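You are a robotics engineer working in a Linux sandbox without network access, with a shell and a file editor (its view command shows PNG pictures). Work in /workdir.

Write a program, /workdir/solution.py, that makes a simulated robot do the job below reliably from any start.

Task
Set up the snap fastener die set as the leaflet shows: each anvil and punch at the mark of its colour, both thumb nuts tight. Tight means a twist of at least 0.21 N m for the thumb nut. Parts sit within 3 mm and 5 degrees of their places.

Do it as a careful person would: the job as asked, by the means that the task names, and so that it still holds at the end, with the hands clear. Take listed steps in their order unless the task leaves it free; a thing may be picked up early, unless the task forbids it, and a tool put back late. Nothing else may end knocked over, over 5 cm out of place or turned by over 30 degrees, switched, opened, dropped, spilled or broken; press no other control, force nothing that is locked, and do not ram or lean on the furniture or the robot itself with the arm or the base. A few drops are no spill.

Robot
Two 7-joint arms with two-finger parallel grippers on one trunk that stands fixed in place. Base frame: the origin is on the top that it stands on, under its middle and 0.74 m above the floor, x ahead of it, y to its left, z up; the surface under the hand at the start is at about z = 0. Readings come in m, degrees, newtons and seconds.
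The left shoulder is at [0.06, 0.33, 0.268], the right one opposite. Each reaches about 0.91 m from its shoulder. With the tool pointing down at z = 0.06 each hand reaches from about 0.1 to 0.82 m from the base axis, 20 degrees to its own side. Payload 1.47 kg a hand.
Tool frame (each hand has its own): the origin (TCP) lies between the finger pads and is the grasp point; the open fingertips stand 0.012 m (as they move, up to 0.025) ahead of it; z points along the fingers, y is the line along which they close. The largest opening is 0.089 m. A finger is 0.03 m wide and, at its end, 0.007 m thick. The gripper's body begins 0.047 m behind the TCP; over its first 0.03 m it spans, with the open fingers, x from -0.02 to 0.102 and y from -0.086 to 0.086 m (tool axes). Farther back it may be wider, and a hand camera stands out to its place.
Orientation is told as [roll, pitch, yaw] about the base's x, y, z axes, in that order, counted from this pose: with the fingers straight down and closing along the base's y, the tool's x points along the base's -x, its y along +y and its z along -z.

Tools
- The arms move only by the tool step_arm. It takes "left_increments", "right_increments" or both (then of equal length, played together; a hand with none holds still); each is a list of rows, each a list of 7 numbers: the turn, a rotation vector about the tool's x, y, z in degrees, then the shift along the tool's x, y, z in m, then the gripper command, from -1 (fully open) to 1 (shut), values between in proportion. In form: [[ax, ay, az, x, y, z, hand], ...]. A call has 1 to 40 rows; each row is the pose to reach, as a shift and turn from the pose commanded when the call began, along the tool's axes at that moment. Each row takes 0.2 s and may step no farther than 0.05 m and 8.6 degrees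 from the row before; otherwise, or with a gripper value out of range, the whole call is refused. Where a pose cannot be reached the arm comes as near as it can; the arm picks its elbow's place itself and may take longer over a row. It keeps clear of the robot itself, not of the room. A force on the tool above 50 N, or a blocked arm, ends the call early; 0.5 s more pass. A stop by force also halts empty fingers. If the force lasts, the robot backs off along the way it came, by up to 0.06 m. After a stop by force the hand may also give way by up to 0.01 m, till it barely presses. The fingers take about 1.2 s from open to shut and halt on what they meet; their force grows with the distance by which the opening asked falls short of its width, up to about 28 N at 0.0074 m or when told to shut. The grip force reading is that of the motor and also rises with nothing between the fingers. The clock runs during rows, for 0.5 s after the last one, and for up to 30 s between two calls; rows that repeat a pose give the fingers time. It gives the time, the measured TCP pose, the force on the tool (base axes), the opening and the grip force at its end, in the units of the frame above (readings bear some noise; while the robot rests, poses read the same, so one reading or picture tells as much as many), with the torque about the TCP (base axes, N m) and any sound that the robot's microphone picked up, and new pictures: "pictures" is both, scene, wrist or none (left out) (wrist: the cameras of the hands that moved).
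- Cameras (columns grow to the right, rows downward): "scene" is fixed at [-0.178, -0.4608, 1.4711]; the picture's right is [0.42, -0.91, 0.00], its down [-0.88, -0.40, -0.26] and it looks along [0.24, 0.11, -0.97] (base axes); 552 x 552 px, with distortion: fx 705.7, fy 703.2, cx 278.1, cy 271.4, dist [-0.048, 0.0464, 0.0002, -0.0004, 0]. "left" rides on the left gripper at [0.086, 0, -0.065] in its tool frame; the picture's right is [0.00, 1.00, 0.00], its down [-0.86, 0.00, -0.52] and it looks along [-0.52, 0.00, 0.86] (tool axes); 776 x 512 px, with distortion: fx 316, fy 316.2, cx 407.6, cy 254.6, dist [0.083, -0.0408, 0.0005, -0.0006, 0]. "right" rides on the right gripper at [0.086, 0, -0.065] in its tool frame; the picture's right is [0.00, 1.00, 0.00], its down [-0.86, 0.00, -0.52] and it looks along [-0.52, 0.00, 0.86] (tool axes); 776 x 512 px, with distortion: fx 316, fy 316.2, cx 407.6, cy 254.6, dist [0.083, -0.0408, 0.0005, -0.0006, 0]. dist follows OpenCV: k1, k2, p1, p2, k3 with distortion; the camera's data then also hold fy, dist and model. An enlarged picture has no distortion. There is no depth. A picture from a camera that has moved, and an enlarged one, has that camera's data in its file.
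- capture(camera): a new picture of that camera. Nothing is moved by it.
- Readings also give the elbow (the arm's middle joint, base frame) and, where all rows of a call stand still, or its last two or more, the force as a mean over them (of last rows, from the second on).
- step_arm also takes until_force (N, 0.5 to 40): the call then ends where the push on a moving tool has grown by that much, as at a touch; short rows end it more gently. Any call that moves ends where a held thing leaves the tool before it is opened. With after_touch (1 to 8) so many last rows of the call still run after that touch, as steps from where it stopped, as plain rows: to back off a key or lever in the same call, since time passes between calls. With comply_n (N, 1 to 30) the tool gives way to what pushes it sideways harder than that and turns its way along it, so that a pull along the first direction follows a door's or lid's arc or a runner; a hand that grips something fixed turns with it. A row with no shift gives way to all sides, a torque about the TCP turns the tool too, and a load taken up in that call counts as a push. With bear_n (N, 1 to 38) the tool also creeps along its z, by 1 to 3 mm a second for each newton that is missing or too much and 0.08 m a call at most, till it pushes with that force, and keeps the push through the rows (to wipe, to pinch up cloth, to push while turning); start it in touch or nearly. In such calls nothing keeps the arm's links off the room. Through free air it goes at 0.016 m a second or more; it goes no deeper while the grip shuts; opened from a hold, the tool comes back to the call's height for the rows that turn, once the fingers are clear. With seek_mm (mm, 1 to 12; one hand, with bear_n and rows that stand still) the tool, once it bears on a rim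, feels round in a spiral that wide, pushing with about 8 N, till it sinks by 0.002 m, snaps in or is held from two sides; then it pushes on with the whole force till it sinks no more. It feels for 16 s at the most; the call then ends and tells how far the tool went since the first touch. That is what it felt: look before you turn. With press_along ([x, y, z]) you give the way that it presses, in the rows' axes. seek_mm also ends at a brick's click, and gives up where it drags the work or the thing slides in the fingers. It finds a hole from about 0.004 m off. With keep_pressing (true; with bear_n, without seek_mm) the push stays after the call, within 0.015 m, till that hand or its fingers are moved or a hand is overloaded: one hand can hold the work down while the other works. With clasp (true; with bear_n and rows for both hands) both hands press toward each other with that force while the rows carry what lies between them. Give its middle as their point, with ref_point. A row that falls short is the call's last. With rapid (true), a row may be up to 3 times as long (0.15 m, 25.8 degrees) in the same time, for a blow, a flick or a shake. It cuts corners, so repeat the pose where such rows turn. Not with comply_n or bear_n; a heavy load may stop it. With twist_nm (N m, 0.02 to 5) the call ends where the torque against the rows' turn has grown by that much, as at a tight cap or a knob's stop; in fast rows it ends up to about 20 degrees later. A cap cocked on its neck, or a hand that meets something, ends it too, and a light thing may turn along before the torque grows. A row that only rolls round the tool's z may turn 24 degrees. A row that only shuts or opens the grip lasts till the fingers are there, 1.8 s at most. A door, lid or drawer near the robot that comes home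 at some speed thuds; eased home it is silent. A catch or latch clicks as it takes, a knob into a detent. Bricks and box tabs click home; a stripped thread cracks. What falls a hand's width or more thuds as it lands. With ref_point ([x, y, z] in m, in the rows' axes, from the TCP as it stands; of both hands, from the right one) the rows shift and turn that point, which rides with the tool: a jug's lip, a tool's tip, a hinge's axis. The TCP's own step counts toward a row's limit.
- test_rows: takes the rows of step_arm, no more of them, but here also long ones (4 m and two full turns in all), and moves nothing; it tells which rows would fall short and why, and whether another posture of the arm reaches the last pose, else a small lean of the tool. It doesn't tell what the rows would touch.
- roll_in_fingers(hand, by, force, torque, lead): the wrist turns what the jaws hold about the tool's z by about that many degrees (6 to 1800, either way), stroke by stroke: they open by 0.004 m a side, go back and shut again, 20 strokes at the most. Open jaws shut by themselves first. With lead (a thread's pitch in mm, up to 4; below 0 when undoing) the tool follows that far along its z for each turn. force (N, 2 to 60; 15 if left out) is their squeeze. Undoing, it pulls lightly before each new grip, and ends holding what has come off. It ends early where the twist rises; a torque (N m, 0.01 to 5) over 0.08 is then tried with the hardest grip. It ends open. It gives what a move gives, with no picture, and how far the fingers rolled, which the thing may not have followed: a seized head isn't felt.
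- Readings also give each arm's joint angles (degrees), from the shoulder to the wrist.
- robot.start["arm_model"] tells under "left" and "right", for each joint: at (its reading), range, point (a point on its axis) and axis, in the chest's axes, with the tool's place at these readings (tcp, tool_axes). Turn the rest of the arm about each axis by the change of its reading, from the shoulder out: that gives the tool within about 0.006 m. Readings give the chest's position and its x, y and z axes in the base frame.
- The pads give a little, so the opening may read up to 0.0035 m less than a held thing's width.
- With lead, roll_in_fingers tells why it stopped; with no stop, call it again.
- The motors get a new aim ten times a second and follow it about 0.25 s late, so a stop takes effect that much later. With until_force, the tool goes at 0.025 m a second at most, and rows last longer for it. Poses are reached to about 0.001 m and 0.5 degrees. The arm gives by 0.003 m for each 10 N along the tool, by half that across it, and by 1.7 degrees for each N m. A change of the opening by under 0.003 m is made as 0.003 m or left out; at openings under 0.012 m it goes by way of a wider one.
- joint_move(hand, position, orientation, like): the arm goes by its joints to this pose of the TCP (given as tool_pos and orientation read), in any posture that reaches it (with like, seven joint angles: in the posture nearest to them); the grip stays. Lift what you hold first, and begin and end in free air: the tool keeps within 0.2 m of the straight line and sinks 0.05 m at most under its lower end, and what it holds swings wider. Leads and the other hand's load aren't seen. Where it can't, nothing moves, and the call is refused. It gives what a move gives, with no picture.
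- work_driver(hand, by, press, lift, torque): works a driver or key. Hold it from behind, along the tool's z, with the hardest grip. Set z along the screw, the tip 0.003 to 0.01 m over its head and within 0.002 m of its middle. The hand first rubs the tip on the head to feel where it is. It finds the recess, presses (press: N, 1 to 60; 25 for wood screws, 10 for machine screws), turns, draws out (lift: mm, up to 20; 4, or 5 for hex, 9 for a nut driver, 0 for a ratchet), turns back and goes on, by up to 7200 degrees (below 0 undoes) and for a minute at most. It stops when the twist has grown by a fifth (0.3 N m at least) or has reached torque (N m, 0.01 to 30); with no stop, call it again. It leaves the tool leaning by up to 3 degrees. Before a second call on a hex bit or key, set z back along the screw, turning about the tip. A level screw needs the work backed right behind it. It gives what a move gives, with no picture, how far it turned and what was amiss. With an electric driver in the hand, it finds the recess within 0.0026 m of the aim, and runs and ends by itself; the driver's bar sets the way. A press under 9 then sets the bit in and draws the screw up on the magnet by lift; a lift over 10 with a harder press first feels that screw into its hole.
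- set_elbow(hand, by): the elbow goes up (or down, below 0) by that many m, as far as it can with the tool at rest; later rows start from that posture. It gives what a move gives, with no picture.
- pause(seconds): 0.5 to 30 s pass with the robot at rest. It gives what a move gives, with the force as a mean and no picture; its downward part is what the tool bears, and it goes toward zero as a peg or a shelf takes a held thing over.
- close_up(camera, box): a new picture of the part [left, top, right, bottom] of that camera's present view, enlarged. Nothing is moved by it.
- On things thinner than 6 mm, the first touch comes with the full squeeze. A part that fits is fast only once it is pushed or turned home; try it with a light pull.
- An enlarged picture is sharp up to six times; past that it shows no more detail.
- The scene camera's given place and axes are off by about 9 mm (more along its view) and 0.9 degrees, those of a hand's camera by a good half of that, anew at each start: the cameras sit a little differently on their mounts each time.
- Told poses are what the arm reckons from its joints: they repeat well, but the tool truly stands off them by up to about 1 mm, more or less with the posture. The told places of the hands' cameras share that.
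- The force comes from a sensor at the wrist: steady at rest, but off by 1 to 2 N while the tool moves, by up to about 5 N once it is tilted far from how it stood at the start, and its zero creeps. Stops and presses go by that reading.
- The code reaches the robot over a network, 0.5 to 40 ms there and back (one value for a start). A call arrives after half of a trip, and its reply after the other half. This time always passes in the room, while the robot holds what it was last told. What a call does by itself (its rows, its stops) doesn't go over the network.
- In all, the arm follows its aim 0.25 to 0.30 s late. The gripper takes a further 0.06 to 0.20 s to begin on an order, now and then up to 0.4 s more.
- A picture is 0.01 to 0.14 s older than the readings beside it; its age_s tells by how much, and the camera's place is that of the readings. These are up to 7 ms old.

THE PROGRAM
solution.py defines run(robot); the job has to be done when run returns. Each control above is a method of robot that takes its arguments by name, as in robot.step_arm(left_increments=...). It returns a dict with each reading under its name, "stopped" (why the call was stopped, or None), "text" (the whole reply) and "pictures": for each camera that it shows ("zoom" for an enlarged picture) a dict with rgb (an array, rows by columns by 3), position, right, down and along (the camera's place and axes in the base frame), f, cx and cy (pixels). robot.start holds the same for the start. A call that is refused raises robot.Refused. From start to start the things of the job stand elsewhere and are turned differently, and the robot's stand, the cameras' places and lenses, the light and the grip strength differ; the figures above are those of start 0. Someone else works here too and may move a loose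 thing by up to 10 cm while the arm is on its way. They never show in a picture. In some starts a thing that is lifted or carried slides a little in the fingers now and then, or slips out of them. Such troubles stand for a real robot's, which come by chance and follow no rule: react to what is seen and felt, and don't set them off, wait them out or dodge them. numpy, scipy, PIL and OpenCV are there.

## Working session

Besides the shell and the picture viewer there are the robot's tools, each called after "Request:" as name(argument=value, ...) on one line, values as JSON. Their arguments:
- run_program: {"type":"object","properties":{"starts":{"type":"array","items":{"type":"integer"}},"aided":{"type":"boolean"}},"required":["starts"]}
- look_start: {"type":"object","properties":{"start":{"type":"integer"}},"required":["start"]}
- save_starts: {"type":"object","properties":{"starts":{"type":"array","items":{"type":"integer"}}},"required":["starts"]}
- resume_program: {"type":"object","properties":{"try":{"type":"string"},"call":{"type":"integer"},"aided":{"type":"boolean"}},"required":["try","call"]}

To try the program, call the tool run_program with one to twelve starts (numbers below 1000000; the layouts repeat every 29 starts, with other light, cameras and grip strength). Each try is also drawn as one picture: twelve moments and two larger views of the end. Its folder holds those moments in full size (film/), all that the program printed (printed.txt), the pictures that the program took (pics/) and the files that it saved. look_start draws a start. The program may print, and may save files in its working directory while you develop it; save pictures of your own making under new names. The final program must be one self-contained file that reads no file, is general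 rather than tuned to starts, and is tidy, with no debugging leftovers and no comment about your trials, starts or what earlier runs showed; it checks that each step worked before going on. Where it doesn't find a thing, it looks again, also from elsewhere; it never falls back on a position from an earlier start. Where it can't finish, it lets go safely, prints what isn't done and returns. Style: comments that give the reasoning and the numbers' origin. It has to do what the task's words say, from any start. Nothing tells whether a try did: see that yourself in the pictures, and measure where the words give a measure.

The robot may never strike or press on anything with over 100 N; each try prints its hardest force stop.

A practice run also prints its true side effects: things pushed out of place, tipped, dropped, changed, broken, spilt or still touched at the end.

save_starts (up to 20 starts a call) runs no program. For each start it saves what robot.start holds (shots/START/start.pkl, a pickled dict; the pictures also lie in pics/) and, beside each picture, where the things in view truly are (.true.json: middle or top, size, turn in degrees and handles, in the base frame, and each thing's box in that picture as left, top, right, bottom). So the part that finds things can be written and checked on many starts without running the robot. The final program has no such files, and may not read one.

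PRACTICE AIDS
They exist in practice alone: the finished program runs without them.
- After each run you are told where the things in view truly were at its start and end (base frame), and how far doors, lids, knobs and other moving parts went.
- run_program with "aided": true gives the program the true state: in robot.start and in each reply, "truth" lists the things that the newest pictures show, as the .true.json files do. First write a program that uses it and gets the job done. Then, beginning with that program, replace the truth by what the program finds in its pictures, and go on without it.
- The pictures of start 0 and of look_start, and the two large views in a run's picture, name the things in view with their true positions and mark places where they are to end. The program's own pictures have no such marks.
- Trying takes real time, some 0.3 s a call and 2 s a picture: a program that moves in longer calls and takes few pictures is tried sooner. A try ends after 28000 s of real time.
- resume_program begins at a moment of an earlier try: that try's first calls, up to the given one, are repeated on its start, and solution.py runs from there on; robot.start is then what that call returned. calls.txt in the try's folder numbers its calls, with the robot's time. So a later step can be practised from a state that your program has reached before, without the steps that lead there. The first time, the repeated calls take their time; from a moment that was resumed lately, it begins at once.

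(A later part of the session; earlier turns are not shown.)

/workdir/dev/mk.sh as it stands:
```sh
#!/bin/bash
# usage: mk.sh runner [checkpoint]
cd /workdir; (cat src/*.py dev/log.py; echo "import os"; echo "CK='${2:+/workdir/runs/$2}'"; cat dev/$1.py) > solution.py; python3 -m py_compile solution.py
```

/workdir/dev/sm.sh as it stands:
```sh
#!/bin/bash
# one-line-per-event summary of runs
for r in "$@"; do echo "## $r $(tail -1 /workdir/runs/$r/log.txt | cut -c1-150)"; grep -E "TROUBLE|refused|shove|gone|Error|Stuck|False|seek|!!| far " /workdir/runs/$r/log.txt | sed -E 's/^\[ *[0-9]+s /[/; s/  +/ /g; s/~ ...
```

```bash
cd /workdir && cat src/j_work.py
```

```text
# ---------------------------------------------------------------------------------------------
# Handling: take up, pass on, set aside, seat.
# ---------------------------------------------------------------------------------------------

TOUCH, LIGHT_TOUCH = 6, 4       # N; a moving tool's force reading is off by up to 2 N
LIFT = 0.07                     # clears a punch of its rack, and the guard of its holder
TWIST = 0.32                    # N m; half as much again as "tight", for the sensor's sake
# Offsets across and along the shoe at which a bar is tried. The steps are less than the guard's
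# play in its slots, which is 1.5 mm across and 2.5 mm along.
OFFSETS = np.array([(0, 0), (0, 1.8), (0, -1.8), (0.8, 0), (-0.8, 0), (0, 3.6), (0, -3.6), (0, 0)]) * MM
# Between the pads a part can only slide, mostly downward, and turn about the line of closing. A
# search starts from these slides: level (mm), down (mm) and round (degrees).
SLIDES = list(itertools.product((-4, 0, 4), (-4, 0, 4, 8, 12), range(-24, 25, 8)))
# How freely a fit may turn (degrees) and shift (mm) a held part: level, along the line of closing,
# and down. The other hand's camera is off by up to 2 mm in any direction.
IN_PLACE, SLID = (0.3, 1, 0.3, 0.3, 0.4, 0.6), (0.3, 3, 0.3, 1, 0.4, 2.5)
BY_OTHER_HAND, TURN_KNOWN = (0.5, 2, 0.5, 2, 2, 2), (0.3, 0.1, 0.3, 1, 2, 1)


def held_grip(arm):
    return Grip(0, inv(arm.grasp), arm.width, lean(inv(arm.grasp)))


class Handler(Bench):
    def courses(self, arm, ways):
        """Of these ways, those that the arm can follow to their end, cheapest first, as (whole
        cost, way, posture to begin in). A way is (cost, tool poses one after another, anything)."""
        by_start = {way[1][0].tobytes(): way for way in ways[::-1]}
        for cost, T, q in arm.options([way[1][0] for way in ways], [way[0] for way in ways])[:40]:
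            way, postures = by_start[T.tobytes()], [q]
            for stop in way[1][1:]:
                if postures[-1] is not None:
                    postures.append(arm.chain.follow(postures[-1], stop))
            if (postures[-1] is not None and arm.chain.slack(np.array(postures)).min() > 5
                    and arm.link_room(postures).min() > 5 * MM):
                yield cost, way, q

    def reach(self, arm, ways):
        """Go to the start of the best way. Returns that way, or None if there is none."""
        for _, way, q in itertools.islice(self.courses(arm, ways), 0, 18, 3):
            with contextlib.suppress(NoWay):
                arm.travel(way[1][0], q)
                return way
        return None

    def approach(self, part, offers, variety):
        """Bring the better placed hand before a grip. offers(arm) gives lists of (cost, grip,
        gap, anything). With variety, chance has a say, so that what has failed is not simply
        tried again. Returns the arm and the offer."""
        known, plans = self.obstacles(part), []
        for arm in self.arms:
            for batch in itertools.islice(offers(arm), 15):
                ways = []
                for offer in batch:
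                    cost, grip, gap, _ = offer
                    tool = part.T @ grip.tool
                    hidden = np.any([body.hides(part.points, carry(back(tool), CAMERA)) for body in known], 0)
                    if hand_gap(back(tool)[None], grip.width + 2 * gap, known)[0] > 5 * MM:
                        ways.append((cost + 80 * hidden.mean() + self.chance.uniform(0, variety),
                                     [back(tool), tool, shift(z=LIFT) @ tool], offer))
                with arm.other.supposed(*arm.other.parked):
                    course = next(self.courses(arm, ways), None)
                if course:
                    cost, (_, _, (_, grip, _, _)), _ = course
                    plans.append((cost + self.chance.uniform(0, variety), arm, grip.width, ways))
                    break
        for _, arm, width, ways in sorted(plans, key=lambda plan: plan[0]):
            self.use(arm).set_opening(width + 2 * GAPS[0])
            if way := self.reach(arm, ways):
                log('pick', part, arm.name, way[2][3], 'cost', round(way[0]), 'slant', way[2][1].slant, 'width', round(way[2][1].width / MM), 'gap', way[2][2], 'lean', round(float(lean(way[1][1]))), [(round(p[0]), p[1].name) for p in plans])  # DEV
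                return arm, way[2]
        raise NoGrip('there is no way to grip it')

    def grasp(self, arm, part, grip, gap, sigma=(1, 1, 1.5, 2, 2, 0.6)):
        """From a little way back: look at the part once more, go in, and shut the fingers."""
        arm.set_opening(grip.width + 2 * gap)
        before, known = part.T, self.obstacles(part)
        score = refit(part, [arm.picture(part.points)], known, sigma)
        moved = part.middle - carry(before, part.kind.middle)
        log('  hover', part, 'score', round(float(score), 2), true_off(part, part.T), 'moved', moved / MM, 'turned', np.degrees(difference(before, part.T)[:3]))  # DEV
        if score < 0.45 or norm(moved) > 5 * MM:
            part.T = before
            raise Trouble('it is not where it was')
        tool = shift(*moved) @ before @ grip.tool if part.kind.is_round else part.T @ grip.tool
        tips = carry(tool, hand_shape(round(grip.width / MM)).skin)[:, 2].min()
        tool = shift(z=max(TIP_ROOM - tips, 0)) @ tool
        arm.slide(back(tool, 0.045))
        arm.slide(tool, until_force=TOUCH)
        if norm(arm.T[:3, 3] - tool[:3, 3]) > 2.5 * MM:
            raise Trouble('the fingers did not get all the way to it')
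        arm.set_opening(0)
        arm.width = grip.width
        if not arm.holds():
            raise Trouble('the fingers missed it')
        arm.held, arm.grasp, arm.rest = part, inv(grip.tool), part.T

    def pick(self, part, seat, variety):
        """Take a part up from where it lies, for this seat or, with none, to set it aside.
        Returns the arm and what is to follow."""
        try:
            arm, (_, grip, gap, route) = self.approach(
                part, lambda arm: pickings(arm, part, seat, self.obstacles(part)), variety)
        except NoGrip:
            if variety:                     # a second look at it has not helped either
                self.shove(part, variety)
            raise
        self.grasp(arm, part, grip, gap)
        self.carry_on(arm, shift(z=LIFT) @ arm.aim, step=0.015)
        return arm, route

    def shove(self, part, variety):
        """Push a part out of a narrow place, gently enough to stop at anything fixed. Loose parts
        that wedge it in may be swept along; they are looked for anew afterwards."""
        wedges = [other for other in self.obstacles(part) if other in self.parts and other.seat is None
                  and other.points[:, 2].max() < 0.045 and other.distance(part.points).min() < 0.012]
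        groups = [[part]]
        if wedges and min(body.distance(part.points).min() for body in self.obstacles(part, *wedges)) < 0.03:
            groups.append([part, *wedges])
        # The arms' bases are 104 mm thick, and the robot keeps a hand some 40 mm away from them.
        bases = [Body(Shape([rod(190, (0, 330))]), shift(*arm.chain.shoulder[:2])) for arm in self.arms]
        ways = [(cost + self.chance.uniform(0, variety / 3), [back(start), start, end, back(end)], group)
                for group in groups for cost, start, end in shoves(group, self.obstacles(*group) + bases)]
        ways = sorted(ways, key=lambda way: way[0])[:40]
        for arm in self.arms_for(part.middle) if ways else []:
            self.use(arm).set_opening(0)
            if way := self.reach(arm, ways):
                _, (_, start, end, _), group = way
                log('shove', [str(p) for p in group], arm.name, 'cost', round(way[0]), start[:3, 3], end[:3, 3], lean(start))  # DEV
                if not arm.slide(start, until_force=TOUCH):
                    arm.slide(end, until_force=TOUCH)
                    part.T = shift(*(arm.T - start)[:2, 3]) @ part.T
                    self.parts = [other for other in self.parts if other not in group[1:]]
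                arm.slide(back(arm.aim), step=0.02)
                return

    def carry_on(self, arm, T, **options):
        """A straight move with a part in the fingers."""
        arm.slide(T, **options)
        if not arm.holds():
            raise Trouble('it has slipped out')

    def side_view(self, arm):
        """A picture of the held part by the other hand, from about along the line of closing; or
        None if that hand cannot get there."""
        points, other = arm.held.points, arm.other
        middle = points.mean(0)
        tools = np.array([viewpoint(middle, distance + 0.3 * np.ptp(points, axis=0).max(), slant, heading)
                          for distance in (0.22, 0.3) for slant in (45, 60, 75) for heading in HEADINGS])
        eyes = carry(tools, [CAMERA])[:, 0]
        screens = [Body(arm.hand(), arm.T), arm.links(), *self.obstacles()]
        hidden = np.array([np.any([body.hides(points, eye) for body in screens], 0).mean() for eye in eyes])
        worth = (1 - hidden) * np.abs(unit(eyes - middle) @ arm.T[:3, 1])
        costs = 600 * (1 - worth) + 500 * norm(eyes - middle, axis=1)
        try:
            other.travel_to_any(tools[worth > 0.2], costs[worth > 0.2])
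            return other.picture(points)
        except NoWay:
            return None
        finally:
            self.park(other)

    def fit_held(self, arm, stages, slides=((0, 0, 0),)):
        """The likeliest pose of the held part, as (rating, score, pose). It is fitted to one picture
        after the other, each with its own freedom, starting from each of these slides. The farther
        a pose lies from the expected one, the better it has to fit."""
        held, known, fits = arm.held, self.obstacles(), []
        pinch = arm.T @ shift(z=0.015) @ turn('y', np.degrees(np.arctan2(-arm.T[2, 0], -arm.T[2, 2])))
        for x, z, degrees in slides:
            part = Part(held.kind, held.colour,
                        pinch @ shift(x * MM, 0, z * MM) @ turn('y', degrees) @ inv(pinch) @ held.T)
            scores = [refit(part, [view], known, sigma, pinch) for view, sigma in stages]
            slide = np.abs(difference(pinch, part.T @ inv(held.T) @ pinch))
            fits.append((np.mean(scores) - slide @ (0, 0.3, 0, 25, 0, 12), max(scores), part.T))
            fits[-1] += (scores,)  # DEV
        best = max(fits, key=lambda fit: fit[0])  # DEV
        log('    fit', len(slides), round(float(best[0]), 2), np.array(best[3]), six(inv(pinch) @ best[2] @ inv(held.T) @ pinch), true_off(held, best[2]))  # DEV
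        fits = [best[:3]]  # DEV
        return max(fits, key=lambda fit: fit[0])

    def sight_held(self, arm, looker=None, more=np.zeros((0, 3)), doubt=False):
        """See how the part sits in the fingers, with this hand's camera unless a looker is named.
        That camera hardly tells whether a long part has turned toward it, so in doubt the other
        hand looks from the side. Returns the first picture."""
        part = arm.held
        view = (looker or arm).picture(np.r_[part.points, more])
        best = self.fit_held(arm, [(view, BY_OTHER_HAND if looker else IN_PLACE)])
        stages = [(view, BY_OTHER_HAND if looker else SLID)]
        if ((doubt or best[0] < 0.68) and not looker and max(part.shape.high) > 0.03
                and (side := self.side_view(arm))):
            stages = [(side, BY_OTHER_HAND), (view, TURN_KNOWN)]
            best = self.fit_held(arm, stages)
        if best[0] < 0.68 and (far := self.fit_held(arm, stages, SLIDES))[0] > best[0] + 0.08:
            best = far
        _, score, T = best
        log('  held', part, 'score', round(float(score), 2), true_off(part, T), 'change', six(inv(arm.T) @ T @ inv(part.T) @ arm.T))  # DEV
        if score < 0.4:
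            raise NoGrip('it is not to be made out in the fingers')
        part.T, arm.grasp = T, inv(arm.T) @ T
        return view

    def let_go(self, arm, gap=GAPS[1]):
        arm.set_opening(max(arm.width + 2 * gap, 0.013))
        arm.held = None
        arm.slide(back(arm.aim, 0.02), step=0.01)
        arm.slide(back(arm.aim, 0.035))

    def set_aside(self, arm):
        """Lay the part down as it was taken up, where there is room all round it and where,
        if it may be, both hands can get at it. The guard would fall over, and goes into its holder."""
        part, known = self.use(arm).held, self.obstacles()
        tool = shift(*-carry(arm.rest, part.kind.middle)) @ arm.rest @ inv(arm.grasp)
        tool = shift(z=-carry(tool, arm.skin())[:, 2].min()) @ tool
        places = np.array([shift(x, self.shoe.T[1, 3] + y) for x in np.arange(0.12, 0.44, 0.03)
                           for y in np.arange(-0.48, 0.49, 0.03)])
        tools = np.concatenate([places @ turn('z', yaw) @ tool for yaw in range(0, 360, 45)])
        own = carry(tools @ arm.grasp, part.shape.skin[::len(part.shape.skin) // 40])
        hand = carry(tools, arm.hand().skin[::37])
        room = np.min([np.minimum(body.distance(own).min(1), body.distance(hand).min(1) + 0.02)
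                       for body in known], 0)
        costs = (np.where(room > 0.03, 6000 * np.maximum(0.07 - room, 0), np.inf) + arm.chain.strain(tools)
                 + np.minimum(arm.other.chain.strain(tools), 100)
                 + 200 * norm(tools[:, :3, 3] - arm.T[:3, 3], axis=1))
        ways = [(costs[i], [shift(z=LIFT) @ tools[i], tools[i]], None) for i in np.argsort(costs)[:80:2]
                if costs[i] < np.inf]
        if part.kind is GUARD and self.holder:
            tools = shift(z=HOLDER_FLOOR) @ self.holder.T @ GUARD.twins @ inv(arm.grasp)
            ways += [(-500, [shift(z=LIFT) @ tool, tool], None) for tool in tools[lean(tools) < 45]]
        if not (way := self.reach(arm, ways)):
            raise Trouble('there is no free place for it')
        self.carry_on(arm, shift(z=0.025) @ way[1][1])
        self.carry_on(arm, shift(z=-2 * MM) @ way[1][1], until_force=LIGHT_TOUCH)
        self.let_go(arm, GAPS[0])

    def meetings(self, giver, grip):
        """Poses for the giving hand, best first, in which the other can come to this grip: each
        hand from its own side, and rather from above than from below."""
        found, attitudes = [], itertools.product(range(30, 91, 15), range(-60, 61, 30), range(0, 360, 30))
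        for tilt, heading, roll in attitudes:
            tool = turn('zxz', roll, -giver.side * tilt, heading) @ DOWN
            other = tool @ giver.grasp @ grip.tool
            if lean(other) < 97 and other[1, 2] * giver.side > 0.3:
                steepest = max(lean(other), tilt)
                # A level hand needs more height, for its camera and its wrist.
                heights = (0.13, 0.19) if steepest < 70 else (0.19, 0.26)
                found += [(1.5 * steepest + 0.7 * abs(heading) + 300 * z + 200 * abs(y - 0.3 * giver.T[1, 3]),
                           shift(x, y, z) @ tool)
                          for x, y, z in itertools.product((0.24, 0.34), (-0.12, 0, 0.12), heights)]
        return sorted(found, key=lambda meeting: meeting[0])

    def hand_over(self, giver):
        """Pass the part to the other hand, which takes it from above its top."""
        taker, part, known = giver.other, giver.held, self.obstacles()
        self.sight_held(giver)
        holder = Body(giver.hand(), inv(giver.grasp))
        takers = sorted((grip._replace(cost=grip.cost + 150 * holder.hides(
            part.shape.skin, carry(back(grip.tool), CAMERA)).mean())
            for grip in takeovers(part.kind, held_grip(giver))), key=lambda grip: grip.cost)[:8]
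        if not takers:
            raise NoGrip('the other hand cannot get at it')
        taker.set_opening(takers[0].width + 2 * GAPS[0])
        for batch in batches(self.meetings(giver, takers[0])[:360], 24):
            costs, tools = (np.array(column) for column in zip(*batch))
            clear = giver.hand_room(tools) > 0.03
            for _, T, q in giver.options(tools[clear], costs[clear])[:60:10]:
                with giver.supposed(T, q):
                    ways = [(grip.cost, [back(part.T @ grip.tool), part.T @ grip.tool], grip)
                            for grip in takers
                            if hand_gap(back(part.T @ grip.tool)[None], taker.opening, known)[0] > 0.03]
                    feasible = ways and next(self.courses(taker, ways), None)
                if not feasible or giver.chain.follow(q, back(T)) is None:
                    continue
                with contextlib.suppress(NoWay):
                    giver.travel(T, q)
                    if way := self.reach(taker, ways):
                        self.sight_held(giver, taker)
                        log('handover', part, 'at', T[:3, 3], 'leans', lean(T), lean(way[1][1]), 'cost', way[0])  # DEV
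                        self.grasp(taker, part, way[2], GAPS[0], np.full(6, 1.5))
                        self.let_go(giver)
                        taker.rest = np.eye(4)
                        return self.use(taker)
        raise NoGrip('there is no place where the hands can pass it')

    def lower(self, arm, number, twin, drop):
        """From above the seat: line the part up with it by sight, then lower it by feel till it
        is this far from home. Returns whether it got there."""
        part, kind = arm.held, arm.held.kind

        def goal(height):
            return shift(z=height) @ self.shoe.T @ kind.seats[number] @ twin @ inv(arm.grasp)

        def height():
            return (arm.T - goal(0))[2, 3]

        self.carry_on(arm, goal(kind.entry + 0.02))
        self.carry_on(arm, goal(kind.entry + 6 * MM), until_force=TOUCH)
        # One picture of both the part and the shoe cancels what the arm is off in this posture.
        seat = carry(self.shoe.T, kind.seats[number][:3, 3])
        view = self.sight_held(arm, more=cuboid(seat + kind.entry * UP, (0.03, 0.03, 0.005)),
                               doubt=kind is GUARD or kind is PUNCH and lean(arm.T) > 25)
        T, share = fit_edges(self.shoe, [view], [part, *self.obstacles(self.shoe)],
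                             (0, 0, 0.05, 0.7, 0.7, 0.3), pose(seat), (1.5 * MM, 0.8 * MM, 0.5 * MM))
        log('  shoe', round(float(share), 2), six(inv(self.shoe.T) @ T))  # DEV
        if share > 0.5:
            self.place_shoe(T)
        # A bar that bears with one end would turn in the fingers under the push of a seek, so it
        # is first tried lightly a little to either side.
        for offset in OFFSETS[:1] if kind.is_round else OFFSETS:
            aside = shift(*self.shoe.T[:3, :2] @ offset)
            self.carry_on(arm, aside @ goal(kind.entry + 3 * MM), rest=1)
            self.carry_on(arm, aside @ goal(drop or -MM), until_force=TOUCH if kind.is_round else LIGHT_TOUCH,
                          step=0.004)
            log('  down: height', round(height() / MM, 1), 'drop', round(drop / MM, 1), 'off', (arm.T - goal(0))[:2, 3] / MM, 'force', arm.force, arm.torque)  # DEV
            if height() < 0.6 * kind.entry:
                break
        if height() > drop + 1.5 * MM:          # it bears on a rim
            self.carry_on(arm, arm.aim, rest=2, bear_n=12, seek_mm=4,
                          press_along=(-UP @ arm.aim[:3, :3]).tolist())
            log('  seek: height', round(height() / MM, 1), 'off', (arm.T - goal(0))[:2, 3] / MM, 'force', arm.force, arm.torque)  # DEV
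        if height() < max(drop + 2 * MM, 0.4 * kind.entry):
            return True
        self.carry_on(arm, shift(z=kind.entry + 0.03 - height()) @ arm.aim, step=0.01)
        return False

    def insert(self, arm, number):
        """Put the held part onto its seat and let go of it."""
        part, kind = arm.held, arm.held.kind
        for variety in (0, 60, 120):
            seat, planned = self.shoe.T @ kind.seats[number], arm.grasp
            ways = [(cost + self.chance.uniform(0, variety),
                     [shift(z=kind.entry + 0.03) @ tool, tool, back(shift(z=drop) @ tool, 0.055)], drop)
                    for cost, tool, drop in settings(arm, kind, held_grip(arm), seat, self.obstacles())[:30]]
            if not (way := ways and self.reach(arm, ways)):
                break
            log('insert', part, arm.name, 'cost', round(way[0]), 'drop', round(way[2] / MM, 1), 'lean', round(float(lean(way[1][1]))))  # DEV
            self.sight_held(arm)
            # If it has slid in the fingers, the hand's room at the seat has to be checked anew.
            slid = norm(carry(arm.grasp, part.shape.skin) - carry(planned, part.shape.skin), axis=1).max()
            if slid < 4 * MM and self.lower(arm, number, inv(seat) @ way[1][1] @ planned, way[2]):
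                self.let_go(arm)
                return
            if slid < 4 * MM and kind is PUNCH:         # it may have upset its spring
                break
        raise NoGrip('it cannot be seated from this grip')

    def confirm(self, arm, part, place):
        """Whether the part that this hand has just let go is seen at this place on the shoe. The
        hand sees a bar end on, which would not show that it is cocked, so that takes more views."""
        part.T = self.shoe.T @ place
        views = ([arm.picture(part.points)] if part.kind.is_round
                 else self.look_closely(part.middle, part.points))
        part.T = seat = self.shoe.T @ place
        score = refit(part, views, self.obstacles(part), (1, 1, 1, 1, 1, 1.5))
        log('  seated', part, round(float(score), 2), six(inv(seat) @ part.T), part.sits_at(seat))  # DEV
        return score > 0.55 and part.sits_at(seat)

    def tighten(self, nut, variety):
        """Run a nut down its stud, with the tool upright on its axis, till the twist is reached."""
        grip = next(grip for grip in grips(NUT) if grip.slant == 0 and abs(grip.tool[1, 3]) < MM)
        offers = [(0, grip._replace(tool=twin @ grip.tool), GAPS[0], None) for twin in NUT.spins]
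        arm, (_, grip, gap, _) = self.approach(nut, lambda arm: [offers], variety)
        self.grasp(arm, nut, grip, gap, (0, 0, 0, 1, 1, 1.5))
        # The studs are M8, of 1.25 mm pitch, so the way down is 5.6 turns. That takes several
        # calls, since one may end before its five turns without having met a stop.
        for _ in range(8):
            stopped = arm.call('roll_in_fingers', hand=arm.name, by=1800, force=15, torque=TWIST,
                               lead=1.25)['stopped']
            arm.aim = arm.T
            log('  roll', stopped, (nut.T - self.shoe.T @ NUT.seats[nut.seat])[:3, 3] / MM)  # DEV
            if stopped:
                break
        self.let_go(arm, gap)
        home = shift(z=-THREAD) @ NUT.seats[nut.seat]
        if not self.confirm(arm, nut, home):
            nut.T = shift(z=THREAD / 2) @ self.shoe.T @ home
            raise Trouble('it has not gone down to the plate')
        nut.T = self.shoe.T @ home
        if 'torque asked' not in (stopped or ''):
            raise Trouble('it has not come tight')

    def withdraw(self, arm):
        """Get a hand back into free air after something has gone wrong."""
        if arm.held and (not arm.holds() or arm.held.seat is not None):
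            arm.held = None
        if not arm.held and arm.command > 0.99 and arm.opening > MM:
            arm.set_opening(max(arm.opening + 2 * GAPS[1], 0.013))
        for _ in range(4):
            if arm.hand_room(arm.T[None])[0] > 0.02:
                break
            arm.slide(shift(z=0.03) @ arm.aim if arm.held else back(arm.aim, 0.03), until_force=20)

    def free_hands(self):
        """Draw the hands back, an empty one first, and put down what they hold."""
        for _ in range(4):
            with contextlib.suppress(Trouble):
                for arm in sorted(self.arms, key=lambda arm: bool(arm.held and arm.holds())):
                    self.withdraw(arm)
                    if arm.held:
                        self.set_aside(arm)
                return
        raise Stuck('the hands cannot be freed')
```

```bash
cd /workdir && dev/mk.sh run_work && cat dev/run_work.py && md5sum solution.py && ls runs | tail -5
```

```text
def run(robot):
    ck=CK if robot.start["t"]>1 else None
    if ck:
        s0=pickle.load(open(os.path.dirname(ck)+'/start.pkl','rb'))
        for k in s0: robot.start.setdefault(k,s0[k])
    pickle.dump({k:v for k,v in robot.start.items() if k not in('pictures','truth')},open('start.pkl','wb'))
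    b=Fitter(robot); _B.append(b)
    try:
        if ck: restore(b,pickle.load(open(ck,'rb')))
        else: b.survey()
        b.assemble()
    except Exception:
        log(traceback.format_exc()); checkpoint(b,'failed')
    b.stand_clear()
    log('END', [(k.name,n) for k,n in b.due()]); print('due',[(k.name,n) for k,n in b.due()])
58fb7bed2a30cb1e1f0febd7221b6e5d  solution.py
036_start302
036_start319
037_start298
038_start298
039_start302
```

Request:
run_program(starts=[348,303,304,305,306,307,308,309])

```text
start 348: the program ran to its end; ended at 1688 s after 708 calls; force stops 0; side effects: none; picture: runs/040_start348/film.png
truly, at the start (base frame, m): anvil middle [0.205, 0.06, 0.019], turned -90.0 degrees; punch middle [0.308, -0.072, 0.034], turned 10.0 degrees; urethane spring middle [0.401, -0.296, 0.01], turned 118.0 degrees; anvil middle [0.117, -0.024, 0.013], turned -116.0 degrees; punch middle [0.322, 0.072, 0.01], turned -178.0 degrees; urethane spring middle [0.266, -0.62, 0.01], turned -147.0 degrees; anvil middle [0.115, 0.118, 0.013], turned 78.0 degrees; punch middle [0.285, 0.06, 0.038], turned -90.0 degrees; urethane spring middle [0.263, -0.418, 0.01], turned 123.0 degrees; cloth fence middle [0.377, -0.018, 0.008], turned -91.0 degrees; guide plate middle [0.402, -0.546, 0.01], turned -121.0 degrees; pillar spacer middle [0.377, -0.342, 0.02], turned 172.0 degrees; pillar spacer middle [0.082, -0.502, 0.02], turned -11.0 degrees; finger guard middle [0.375, 0.14, 0.035], turned -90.0 degrees; thumb nut middle [0.261, -0.479, 0.009], turned -33.0 degrees; thumb nut middle [0.141, -0.536, 0.009], turned 103.0 degrees
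truly, at the end (base frame, m): anvil middle [0.245, -0.165, 0.021], turned -168.0 degrees; punch middle [0.245, -0.165, 0.078], turned -71.0 degrees; urethane spring middle [0.245, -0.255, 0.084], turned 103.0 degrees; anvil middle [0.245, -0.21, 0.021], turned -117.0 degrees; punch middle [0.245, -0.21, 0.078], turned -99.0 degrees; urethane spring middle [0.245, -0.165, 0.084], turned -74.0 degrees; anvil middle [0.245, -0.255, 0.021], turned -83.0 degrees; punch middle [0.245, -0.255, 0.078], turned -120.0 degrees; urethane spring middle [0.245, -0.21, 0.084], turned 150.0 degrees; cloth fence middle [0.281, -0.21, 0.028], turned -90.0 degrees; guide plate middle [0.245, -0.21, 0.07], turned 90.0 degrees; pillar spacer middle [0.245, -0.31, 0.04], turned -129.0 degrees; finger guard middle [0.201, -0.211, 0.06], turned 90.0 degrees; thumb nut middle [0.245, -0.11, 0.083], turned 146.0 degrees; thumb nut middle [0.245, -0.31, 0.083], turned -177.0 degrees
The green anvil: it has slipped out.
The green anvil: there is no way to grip it.
The green anvil: there is no way to grip it.
The yellow thumb nut: it has slipped out.
The yellow thumb nut: there is no way to grip it.
The yellow thumb nut: there is no way to grip it.
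due []

start 303: the program ran to its end; ended at 1732 s after 693 calls; force stops 0; side effects: none; picture: runs/040_start303/film.png
truly, at the start (base frame, m): anvil middle [0.237, 0.373, 0.01], turned 87.0 degrees; punch middle [0.234, 0.26, 0.034], turned -48.0 degrees; urethane spring middle [0.394, -0.399, 0.01], turned -21.0 degrees; anvil middle [0.107, 0.215, 0.013], turned -101.0 degrees; punch middle [0.293, 0.493, 0.01], turned 21.0 degrees; urethane spring middle [0.061, -0.23, 0.01], turned 116.0 degrees; anvil middle [0.156, 0.472, 0.013], turned 109.0 degrees; punch middle [0.285, 0.36, 0.038], turned -90.0 degrees; urethane spring middle [0.153, 0.077, 0.01], turned -21.0 degrees; cloth fence middle [0.36, 0.14, 0.008], turned -71.0 degrees; guide plate middle [0.388, -0.194, 0.01], turned -104.0 degrees; pillar spacer middle [0.429, -0.019, 0.02], turned -104.0 degrees; pillar spacer middle [0.166, -0.128, 0.02], turned 19.0 degrees; finger guard middle [0.375, 0.44, 0.035], turned -90.0 degrees; thumb nut middle [0.258, -0.283, 0.009], turned -96.0 degrees; thumb nut middle [0.202, -0.269, 0.009], turned -16.0 degrees
truly, at the end (base frame, m): punch middle [0.246, 0.136, 0.078], turned -27.0 degrees; urethane spring middle [0.246, 0.135, 0.084], turned 69.0 degrees; punch middle [0.245, 0.09, 0.078], turned -117.0 degrees; urethane spring middle [0.245, 0.09, 0.084], turned 2.0 degrees; punch middle [0.244, 0.045, 0.078], turned -105.0 degrees; urethane spring middle [0.246, 0.045, 0.084], turned -35.0 degrees; cloth fence middle [0.281, 0.09, 0.028], turned -90.0 degrees; guide plate middle [0.245, 0.091, 0.07], turned -90.0 degrees; pillar spacer middle [0.245, -0.01, 0.04], turned -120.0 degrees; finger guard middle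 [0.201, 0.09, 0.06], turned 90.0 degrees; thumb nut middle [0.245, 0.19, 0.083], turned -52.0 degrees; thumb nut middle [0.245, -0.01, 0.083], turned -38.0 degrees
The yellow finger guard: it has slipped out.
The yellow finger guard: there is no way to grip it.
The yellow finger guard: there is no way to grip it.
due []

start 304: the program ran to its end; ended at 1311 s after 531 calls; force stops 0; side effects: none; picture: runs/040_start304/film.png
truly, at the start (base frame, m): anvil middle [0.296, 0.087, 0.013], turned 36.0 degrees; punch middle [0.411, -0.071, 0.01], turned -157.0 degrees; urethane spring middle [0.466, -0.145, 0.01], turned 91.0 degrees; anvil middle [0.242, -0.008, 0.013], turned -4.0 degrees; punch middle [0.452, 0.068, 0.01], turned -14.0 degrees; urethane spring middle [0.429, -0.619, 0.01], turned 127.0 degrees; anvil middle [0.339, 0.261, 0.013], turned 150.0 degrees; punch middle [0.361, 0.118, 0.032], turned 132.0 degrees; urethane spring middle [0.129, -0.429, 0.01], turned 145.0 degrees; cloth fence middle [0.13, 0.034, 0.008], turned -105.0 degrees; guide plate middle [0.373, -0.531, 0.01], turned 2.0 degrees; pillar spacer middle [0.376, -0.15, 0.02], turned -92.0 degrees; pillar spacer middle [0.416, -0.337, 0.02], turned 112.0 degrees; finger guard middle [0.425, 0.19, 0.035], turned -90.0 degrees; thumb nut middle [0.298, -0.401, 0.009], turned -23.0 degrees; thumb nut middle [0.347, -0.664, 0.009], turned 135.0 degrees
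truly, at the end (base frame, m): anvil middle [0.295, -0.115, 0.021], turned 4.0 degrees; punch middle [0.295, -0.114, 0.078], turned -63.0 degrees; urethane spring middle [0.295, -0.205, 0.084], turned 76.0 degrees; anvil middle [0.295, -0.16, 0.021], turned -19.0 degrees; punch middle [0.295, -0.159, 0.078], turned -52.0 degrees; urethane spring middle [0.295, -0.114, 0.084], turned 168.0 degrees; anvil middle [0.295, -0.205, 0.021], turned 90.0 degrees; punch middle [0.295, -0.205, 0.078], turned 118.0 degrees; urethane spring middle [0.294, -0.16, 0.084], turned 146.0 degrees; cloth fence middle [0.33, -0.16, 0.028], turned -90.0 degrees; guide plate middle [0.295, -0.159, 0.07], turned 90.0 degrees; pillar spacer middle [0.295, -0.26, 0.04], turned -107.0 degrees; pillar spacer middle [0.295, -0.06, 0.04], turned 158.0 degrees; finger guard middle [0.251, -0.16, 0.06], turned -90.0 degrees; thumb nut middle [0.295, -0.26, 0.083], turned 12.0 degrees; thumb nut middle [0.295, -0.06, 0.083], turned -112.0 degrees
due []

start 305: the program ran to its end; ended at 1801 s after 678 calls; force stops 0; side effects: none; picture: runs/040_start305/film.png
truly, at the start (base frame, m): anvil middle [0.164, 0.106, 0.011], turned 168.0 degrees; punch middle [0.309, 0.005, 0.012], turned 124.0 degrees; urethane spring middle [0.344, -0.338, 0.01], turned -157.0 degrees; anvil middle [0.262, -0.002, 0.011], turned 167.0 degrees; punch middle [0.252, 0.25, 0.01], turned 103.0 degrees; urethane spring middle [0.136, -0.232, 0.01], turned 151.0 degrees; anvil middle [0.289, 0.136, 0.013], turned 155.0 degrees; punch middle [0.335, 0.11, 0.038], turned -90.0 degrees; urethane spring middle [0.161, -0.345, 0.01], turned -169.0 degrees; guide plate middle [0.395,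 -0.488, 0.01], turned 57.0 degrees; pillar spacer middle [0.401, -0.061, 0.02], turned 118.0 degrees; pillar spacer middle [0.198, -0.252, 0.02], turned 63.0 degrees; finger guard middle [0.425, 0.19, 0.035], turned -90.0 degrees; thumb nut middle [0.171, -0.41, 0.009], turned -98.0 degrees; thumb nut middle [0.191, -0.531, 0.009], turned 11.0 degrees; leaflet middle [0.594, -0.219, 0.133], turned -91.0 degrees
truly, at the end (base frame, m): anvil middle [0.295, -0.115, 0.021], turned 139.0 degrees; punch middle [0.295, -0.115, 0.078], turned -16.0 degrees; urethane spring middle [0.296, -0.161, 0.084], turned -125.0 degrees; anvil middle [0.295, -0.16, 0.021], turned 11.0 degrees; punch middle [0.295, -0.16, 0.078], turned -39.0 degrees; urethane spring middle [0.295, -0.205, 0.084], turned 167.0 degrees; anvil middle [0.295, -0.205, 0.021], turned 170.0 degrees; punch middle [0.296, -0.205, 0.078], turned -105.0 degrees; urethane spring middle [0.296, -0.115, 0.084], turned -49.0 degrees; cloth fence middle [0.331, -0.16, 0.028], turned -90.0 degrees; guide plate middle [0.296, -0.16, 0.07], turned 90.0 degrees; pillar spacer middle [0.295, -0.26, 0.04], turned 78.0 degrees; finger guard middle [0.251, -0.16, 0.06], turned -90.0 degrees; thumb nut middle [0.295, -0.26, 0.083], turned -96.0 degrees; thumb nut middle [0.295, -0.06, 0.083], turned 60.0 degrees
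The green anvil: it is not where it was.
The green anvil: it is not where it was.
The orange urethane spring: the fingers did not get all the way to it.
due []

start 306: the program ran to its end; ended at 1514 s after 598 calls; force stops 0; side effects: none; picture: runs/040_start306/film.png
truly, at the start (base frame, m): anvil middle [0.255, 0.21, 0.019], turned -90.0 degrees; punch middle [0.413, 0.012, 0.01], turned -172.0 degrees; urethane spring middle [0.483, -0.288, 0.01], turned 53.0 degrees; anvil middle [0.185, 0.026, 0.013], turned 80.0 degrees; punch middle [0.335, 0.26, 0.038], turned -90.0 degrees; urethane spring middle [0.173, -0.172, 0.01], turned 6.0 degrees; anvil middle [0.19, 0.281, 0.013], turned 128.0 degrees; punch middle [0.389, 0.244, 0.01], turned 0.0 degrees; urethane spring middle [0.169, -0.066, 0.01], turned -26.0 degrees; cloth fence middle [0.248, 0.39, 0.008], turned 140.0 degrees; guide plate middle [0.384, -0.206, 0.01], turned -102.0 degrees; pillar spacer middle [0.274, -0.29, 0.02], turned -161.0 degrees; pillar spacer middle [0.556, -0.36, 0.02], turned -36.0 degrees; finger guard middle [0.425, 0.29, 0.035], turned -90.0 degrees; thumb nut middle [0.124, -0.224, 0.009], turned 109.0 degrees; thumb nut middle [0.307, -0.541, 0.009], turned 101.0 degrees
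truly, at the end (base frame, m): anvil middle [0.295, -0.015, 0.021], turned -105.0 degrees; punch middle [0.295, -0.016, 0.078], turned -97.0 degrees; urethane spring middle [0.294, -0.016, 0.084], turned 92.0 degrees; anvil middle [0.295, -0.06, 0.021], turned 82.0 degrees; punch middle [0.295, -0.06, 0.078], turned -120.0 degrees; urethane spring middle [0.294, -0.06, 0.084], turned 10.0 degrees; anvil middle [0.295, -0.105, 0.021], turned -98.0 degrees; punch middle [0.294, -0.105, 0.078], turned -50.0 degrees; urethane spring middle [0.294, -0.105, 0.084], turned -27.0 degrees; cloth fence middle [0.331, -0.06, 0.028], turned 90.0 degrees; guide plate middle [0.295, -0.06, 0.07], turned -90.0 degrees; pillar spacer middle [0.295, -0.16, 0.04], turned -147.0 degrees; pillar spacer middle [0.295, 0.04, 0.04], turned 24.0 degrees; finger guard middle [0.251, -0.06, 0.06], turned -90.0 degrees; thumb nut middle [0.295, -0.16, 0.083], turned 159.0 degrees; thumb nut middle [0.295, 0.04, 0.083], turned -163.0 degrees
due []

start 307: the program ran to its end; ended at 1343 s after 548 calls; force stops 0; side effects: none; picture: runs/040_start307/film.png
truly, at the start (base frame, m): anvil middle [0.388, 0.295, 0.013], turned -162.0 degrees; punch middle [0.507, 0.299, 0.01], turned -70.0 degrees; urethane spring middle [0.255, -0.291, 0.01], turned -17.0 degrees; anvil middle [0.258, 0.212, 0.013], turned -85.0 degrees; punch middle [0.267, 0.487, 0.01], turned 20.0 degrees; urethane spring middle [0.39, -0.439, 0.01], turned 81.0 degrees; anvil middle [0.264, 0.413, 0.013], turned -41.0 degrees; punch middle [0.411, 0.221, 0.01], turned -10.0 degrees; urethane spring middle [0.199, -0.384, 0.01], turned -53.0 degrees; cloth fence middle [0.409, 0.039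, 0.008], turned 80.0 degrees; guide plate middle [0.374, -0.218, 0.01], turned 96.0 degrees; pillar spacer middle [0.447, -0.342, 0.02], turned 142.0 degrees; pillar spacer middle [0.467, -0.002, 0.02], turned -7.0 degrees; finger guard middle [0.425, 0.39, 0.035], turned -90.0 degrees; thumb nut middle [0.121, -0.182, 0.009], turned 78.0 degrees; thumb nut middle [0.191, -0.251, 0.009], turned 30.0 degrees
truly, at the end (base frame, m): anvil middle [0.296, 0.085, 0.021], turned 169.0 degrees; punch middle [0.295, 0.085, 0.078], turned -21.0 degrees; urethane spring middle [0.295, -0.005, 0.084], turned -2.0 degrees; anvil middle [0.295, 0.04, 0.021], turned -98.0 degrees; punch middle [0.295, 0.04, 0.078], turned -34.0 degrees; urethane spring middle [0.295, 0.085, 0.084], turned 171.0 degrees; anvil middle [0.295, -0.005, 0.021], turned -58.0 degrees; punch middle [0.295, -0.005, 0.078], turned -64.0 degrees; urethane spring middle [0.295, 0.04, 0.084], turned -53.0 degrees; cloth fence middle [0.331, 0.04, 0.028], turned 90.0 degrees; guide plate middle [0.295, 0.04, 0.07], turned 90.0 degrees; pillar spacer middle [0.295, 0.14, 0.04], turned -144.0 degrees; pillar spacer middle [0.295, -0.06, 0.04], turned -22.0 degrees; finger guard middle [0.251, 0.04, 0.06], turned 90.0 degrees; thumb nut middle [0.295, -0.06, 0.083], turned -13.0 degrees; thumb nut middle [0.295, 0.14, 0.083], turned -20.0 degrees
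due []

start 308: the program ran to its end; ended at 1430 s after 562 calls; force stops 0; side effects: none; picture: runs/040_start308/film.png
truly, at the start (base frame, m): anvil middle [0.109, 0.208, 0.013], turned 172.0 degrees; punch middle [0.34, 0.177, 0.01], turned 104.0 degrees; urethane spring middle [0.427, 0.058, 0.01], turned 124.0 degrees; anvil middle [0.172, 0.255, 0.013], turned 46.0 degrees; punch middle [0.297, 0.397, 0.01], turned -20.0 degrees; urethane spring middle [0.16, 0.073, 0.01], turned 138.0 degrees; anvil middle [0.242, 0.441, 0.013], turned -179.0 degrees; punch middle [0.335, 0.31, 0.038], turned -90.0 degrees; urethane spring middle [0.137, -0.228, 0.01], turned 158.0 degrees; cloth fence middle [0.207, 0.151, 0.008], turned -94.0 degrees; guide plate middle [0.438, -0.205, 0.01], turned -95.0 degrees; pillar spacer middle [0.071, -0.211, 0.02], turned 125.0 degrees; pillar spacer middle [0.377, -0.12, 0.02], turned 140.0 degrees; finger guard middle [0.425, 0.39, 0.035], turned -90.0 degrees; thumb nut middle [0.314, -0.284, 0.009], turned 155.0 degrees; thumb nut middle [0.255, -0.355, 0.009], turned 121.0 degrees
truly, at the end (base frame, m): anvil middle [0.295, 0.085, 0.021], turned 169.0 degrees; punch middle [0.294, 0.086, 0.078], turned -21.0 degrees; urethane spring middle [0.295, -0.005, 0.084], turned 124.0 degrees; anvil middle [0.295, 0.04, 0.021], turned 78.0 degrees; punch middle [0.295, 0.04, 0.078], turned 70.0 degrees; urethane spring middle [0.295, 0.04, 0.084], turned 138.0 degrees; anvil middle [0.295, -0.005, 0.021], turned 101.0 degrees; punch middle [0.295, -0.005, 0.078], turned -135.0 degrees; urethane spring middle [0.295, 0.086, 0.084], turned 78.0 degrees; cloth fence middle [0.331, 0.04, 0.028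], turned -90.0 degrees; guide plate middle [0.295, 0.04, 0.07], turned 90.0 degrees; pillar spacer middle [0.295, 0.14, 0.04], turned 19.0 degrees; pillar spacer middle [0.295, -0.06, 0.04], turned 140.0 degrees; finger guard middle [0.251, 0.04, 0.06], turned -90.0 degrees; thumb nut middle [0.295, -0.06, 0.083], turned -164.0 degrees; thumb nut middle [0.295, 0.14, 0.083], turned -49.0 degrees
due []

start 309: the program ran to its end; ended at 1549 s after 587 calls; force stops 0; side effects: none; picture: runs/040_start309/film.png
truly, at the start (base frame, m): anvil middle [0.188, 0.104, 0.013], turned 91.0 degrees; punch middle [0.244, 0.09, 0.034], turned 73.0 degrees; urethane spring middle [0.143, -0.134, 0.01], turned -85.0 degrees; anvil middle [0.074, 0.08, 0.013], turned -174.0 degrees; punch middle [0.275, 0.313, 0.01], turned 138.0 degrees; urethane spring middle [0.346, -0.374, 0.01], turned 8.0 degrees; anvil middle [0.043, 0.15, 0.013], turned -70.0 degrees; punch middle [0.335, 0.21, 0.038], turned -90.0 degrees; urethane spring middle [0.538, -0.367, 0.01], turned -44.0 degrees; cloth fence middle [0.576, 0.245, 0.008], turned 118.0 degrees; guide plate middle [0.429, -0.09, 0.01], turned -68.0 degrees; pillar spacer middle [0.288, -0.334, 0.02], turned 99.0 degrees; pillar spacer middle [0.226, -0.259, 0.02], turned -136.0 degrees; finger guard middle [0.425, 0.29, 0.035], turned -90.0 degrees; thumb nut middle [0.203, -0.315, 0.009], turned -77.0 degrees; thumb nut middle [0.42, -0.529, 0.009], turned 118.0 degrees
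truly, at the end (base frame, m): anvil middle [0.295, -0.015, 0.021], turned 46.0 degrees; punch middle [0.294, -0.015, 0.078], turned -73.0 degrees; urethane spring middle [0.295, -0.105, 0.084], turned -66.0 degrees; anvil middle [0.295, -0.06, 0.021], turned -148.0 degrees; punch middle [0.294, -0.06, 0.078], turned -39.0 degrees; urethane spring middle [0.295, -0.06, 0.084], turned 53.0 degrees; anvil middle [0.295, -0.105, 0.021], turned 18.0 degrees; punch middle [0.295, -0.105, 0.078], turned -120.0 degrees; urethane spring middle [0.295, -0.016, 0.084], turned 0.0 degrees; cloth fence middle [0.331, -0.06, 0.028], turned 90.0 degrees; guide plate middle [0.295, -0.06, 0.07], turned -90.0 degrees; pillar spacer middle [0.295, 0.04, 0.04], turned -141.0 degrees; pillar spacer middle [0.295, -0.16, 0.04], turned -105.0 degrees; finger guard middle [0.251, -0.061, 0.06], turned -90.0 degrees; thumb nut middle [0.295, -0.16, 0.083], turned -114.0 degrees; thumb nut middle [0.295, 0.04, 0.083], turned -149.0 degrees
The white guide plate: it is not where it was.
due []
```

```bash
cd /workdir && dev/sm.sh 040_start348 040_start303 040_start304 040_start305 040_start306 040_start307 040_start308 040_start309
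```

```text
## 040_start348 [3023s c707 #151] END []
[c3 #1] refused joint_move left it found no way there; nothing moved [ 50.7 -10.9 0.6 111.3 12.6 89.6 -129.9] [ 59.95 20.31 14.48 
[c136 #50] !! ['heard: thud']
[c136 #50] TROUBLE green anvil it has slipped out 
[c194 #62] TROUBLE green anvil there is no way to grip it 
[c201 #64] shove ['green anvil'] right cost 263 [0.24 0.03 0.03] [0.24 0.16 0.03] 19.999999999999993
[c204 #64] TROUBLE green anvil there is no way to grip it 
[c367 #92] TROUBLE yellow thumb nut it has slipped out 
[c460 #110] TROUBLE yellow thumb nut there is no way to grip it
[c460 #110] TROUBLE yellow thumb nut there is no way to grip it
## 040_start303 [3435s c693 #155] END []
[c453 #105] seek: height -1.8 off [-0.26 -1.3 ] force [-0.1 1.8 4.5] [ 0.04 -0.06 0.03]
[c504 #114] seek: height -0.0 off [1.47 0.18] force [2. 1.1 2.3] [-0.03 -0.08 0.04]
[c563 #123] TROUBLE yellow finger guard it has slipped out 
[c580 #130] TROUBLE yellow finger guard there is no way to grip it 
[c590 #134] shove ['yellow finger guard'] left cost 352 [0.31 0.51 0.03] [0.34 0.38 0.03] 19.999999999999975
[c593 #134] TROUBLE yellow finger guard there is no way to grip it 
[c676 #151] seek: height -1.3 off [-3.74 -0.72] force [-0.5 -0.6 0.9] [ 0.08 -0.06 0.05]
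## 040_start304 [2456s c531 #125] END []
[c358 #94] seek: height -1.4 off [-0.32 0.92] force [0.5 0.2 1. ] [-0.01 0.14 0.03]
[c403 #102] seek: height -1.2 off [-1.13 1.65] force [0.8 0.3 0.6] [-0.02 0.13 0.02]
[c453 #111] seek: height -1.1 off [1.8 1.88] force [-1.1 1. -2.6] [-0.2 0.33 0.17]
[c484 #116] seek: height -0.5 off [0.46 0.6 ] force [ 1. -0.3 1.6] [ 0.02 -0.02 0. ]
## 040_start305 [3356s c674 #150] END []
[c118 #50] TROUBLE green anvil it is not where it was 
[c203 #63] TROUBLE green anvil it is not where it was 
[c397 #100] seek: height -0.9 off [-0.85 0.19] force [-0.7 1.1 0. ] [-0.12 -0.02 0.06]
[c503 #118] TROUBLE orange urethane spring the fingers did not get all the way to it 
[c523 #123] refused joint_move right it found no way there; nothing moved [ 32.5 -9.9 -38.5 166.2 -9.4 62.3 4. ] [ 29.59 -23.89 -3
[c524 #123] refused joint_move right it found no way there; nothing moved [ 32.4 -10. -38.4 166.2 -9.4 62.3 4.1] [ 29.5 -23.95 -35
[c525 #123] refused joint_move right it found no way there; nothing moved [ 32.4 -10. -38.4 166.2 -9.4 62.3 4.1] [ 29.5 -23.95 -35
[c526 #123] refused joint_move right it found no way there; nothing moved [ 32.4 -10. -38.4 166.2 -9.4 62.3 4.1] [ 29.5 -23.95 -35
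[c538 #125] seek: height 0.2 off [0.62 0.33] force [-0.6 -1. 1.4] [ 0.13 -0.04 0.08]
## 040_start306 [2694s c597 #130] END []
[c162 #55] refused joint_move left it found no way there; nothing moved [-26.4 -12.6 3.9 174.8 87.6 91.5 17.6] [-26.08 -46.77 2.5 
[c405 #99] seek: height -2.3 off [-0.7 0.31] force [-0.8 -0.2 0.9] [ 0.03 -0.1 -0.01]
[c429 #103] seek: height -3.5 off [-0.91 -0.13] force [-0.9 -1.1 9.5] [ 0.1 -0.05 0.02]
[c453 #107] seek: height -2.5 off [-0.77 -2.11] force [0. 0.4 1.6] [-0.01 -0.04 0.01]
[c486 #112] seek: height -1.3 off [-2.11 2.04] force [0.1 3.1 4.1] [ 0.08 -0.21 0.19]
[c551 #121] seek: height -0.5 off [2.19 0.1 ] force [-4.3 3.1 8.2] [ 0.03 0.08 -0.01]
## 040_start307 [2404s c548 #127] END []
[c288 #82] seek: height -1.1 off [ 0.44 -0.9 ] force [-5. 3.8 9.6] [ 0.2 -0.03 -0.07]
[c311 #86] seek: height 0.1 off [-0.79 1. ] force [ 0.4 -1. 0.9] [ 0.13 -0.11 -0.09]
## 040_start308 [2582s c562 #130] END []
[c431 #105] seek: height -0.7 off [-0.65 0.17] force [-0.1 0.4 1.4] [-0.01 -0.07 0.02]
[c520 #121] seek: height -1.2 off [-0.15 1.77] force [-0.4 -0.5 0.4] [-0.02 0. 0.03]
## 040_start309 [2852s c587 #135] END []
[c266 #75] TROUBLE white guide plate it is not where it was 
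[c448 #110] seek: height -1.6 off [-0.13 -1.85] force [-0.3 -0.1 0.9] [-0.01 0.04 -0.01]
```

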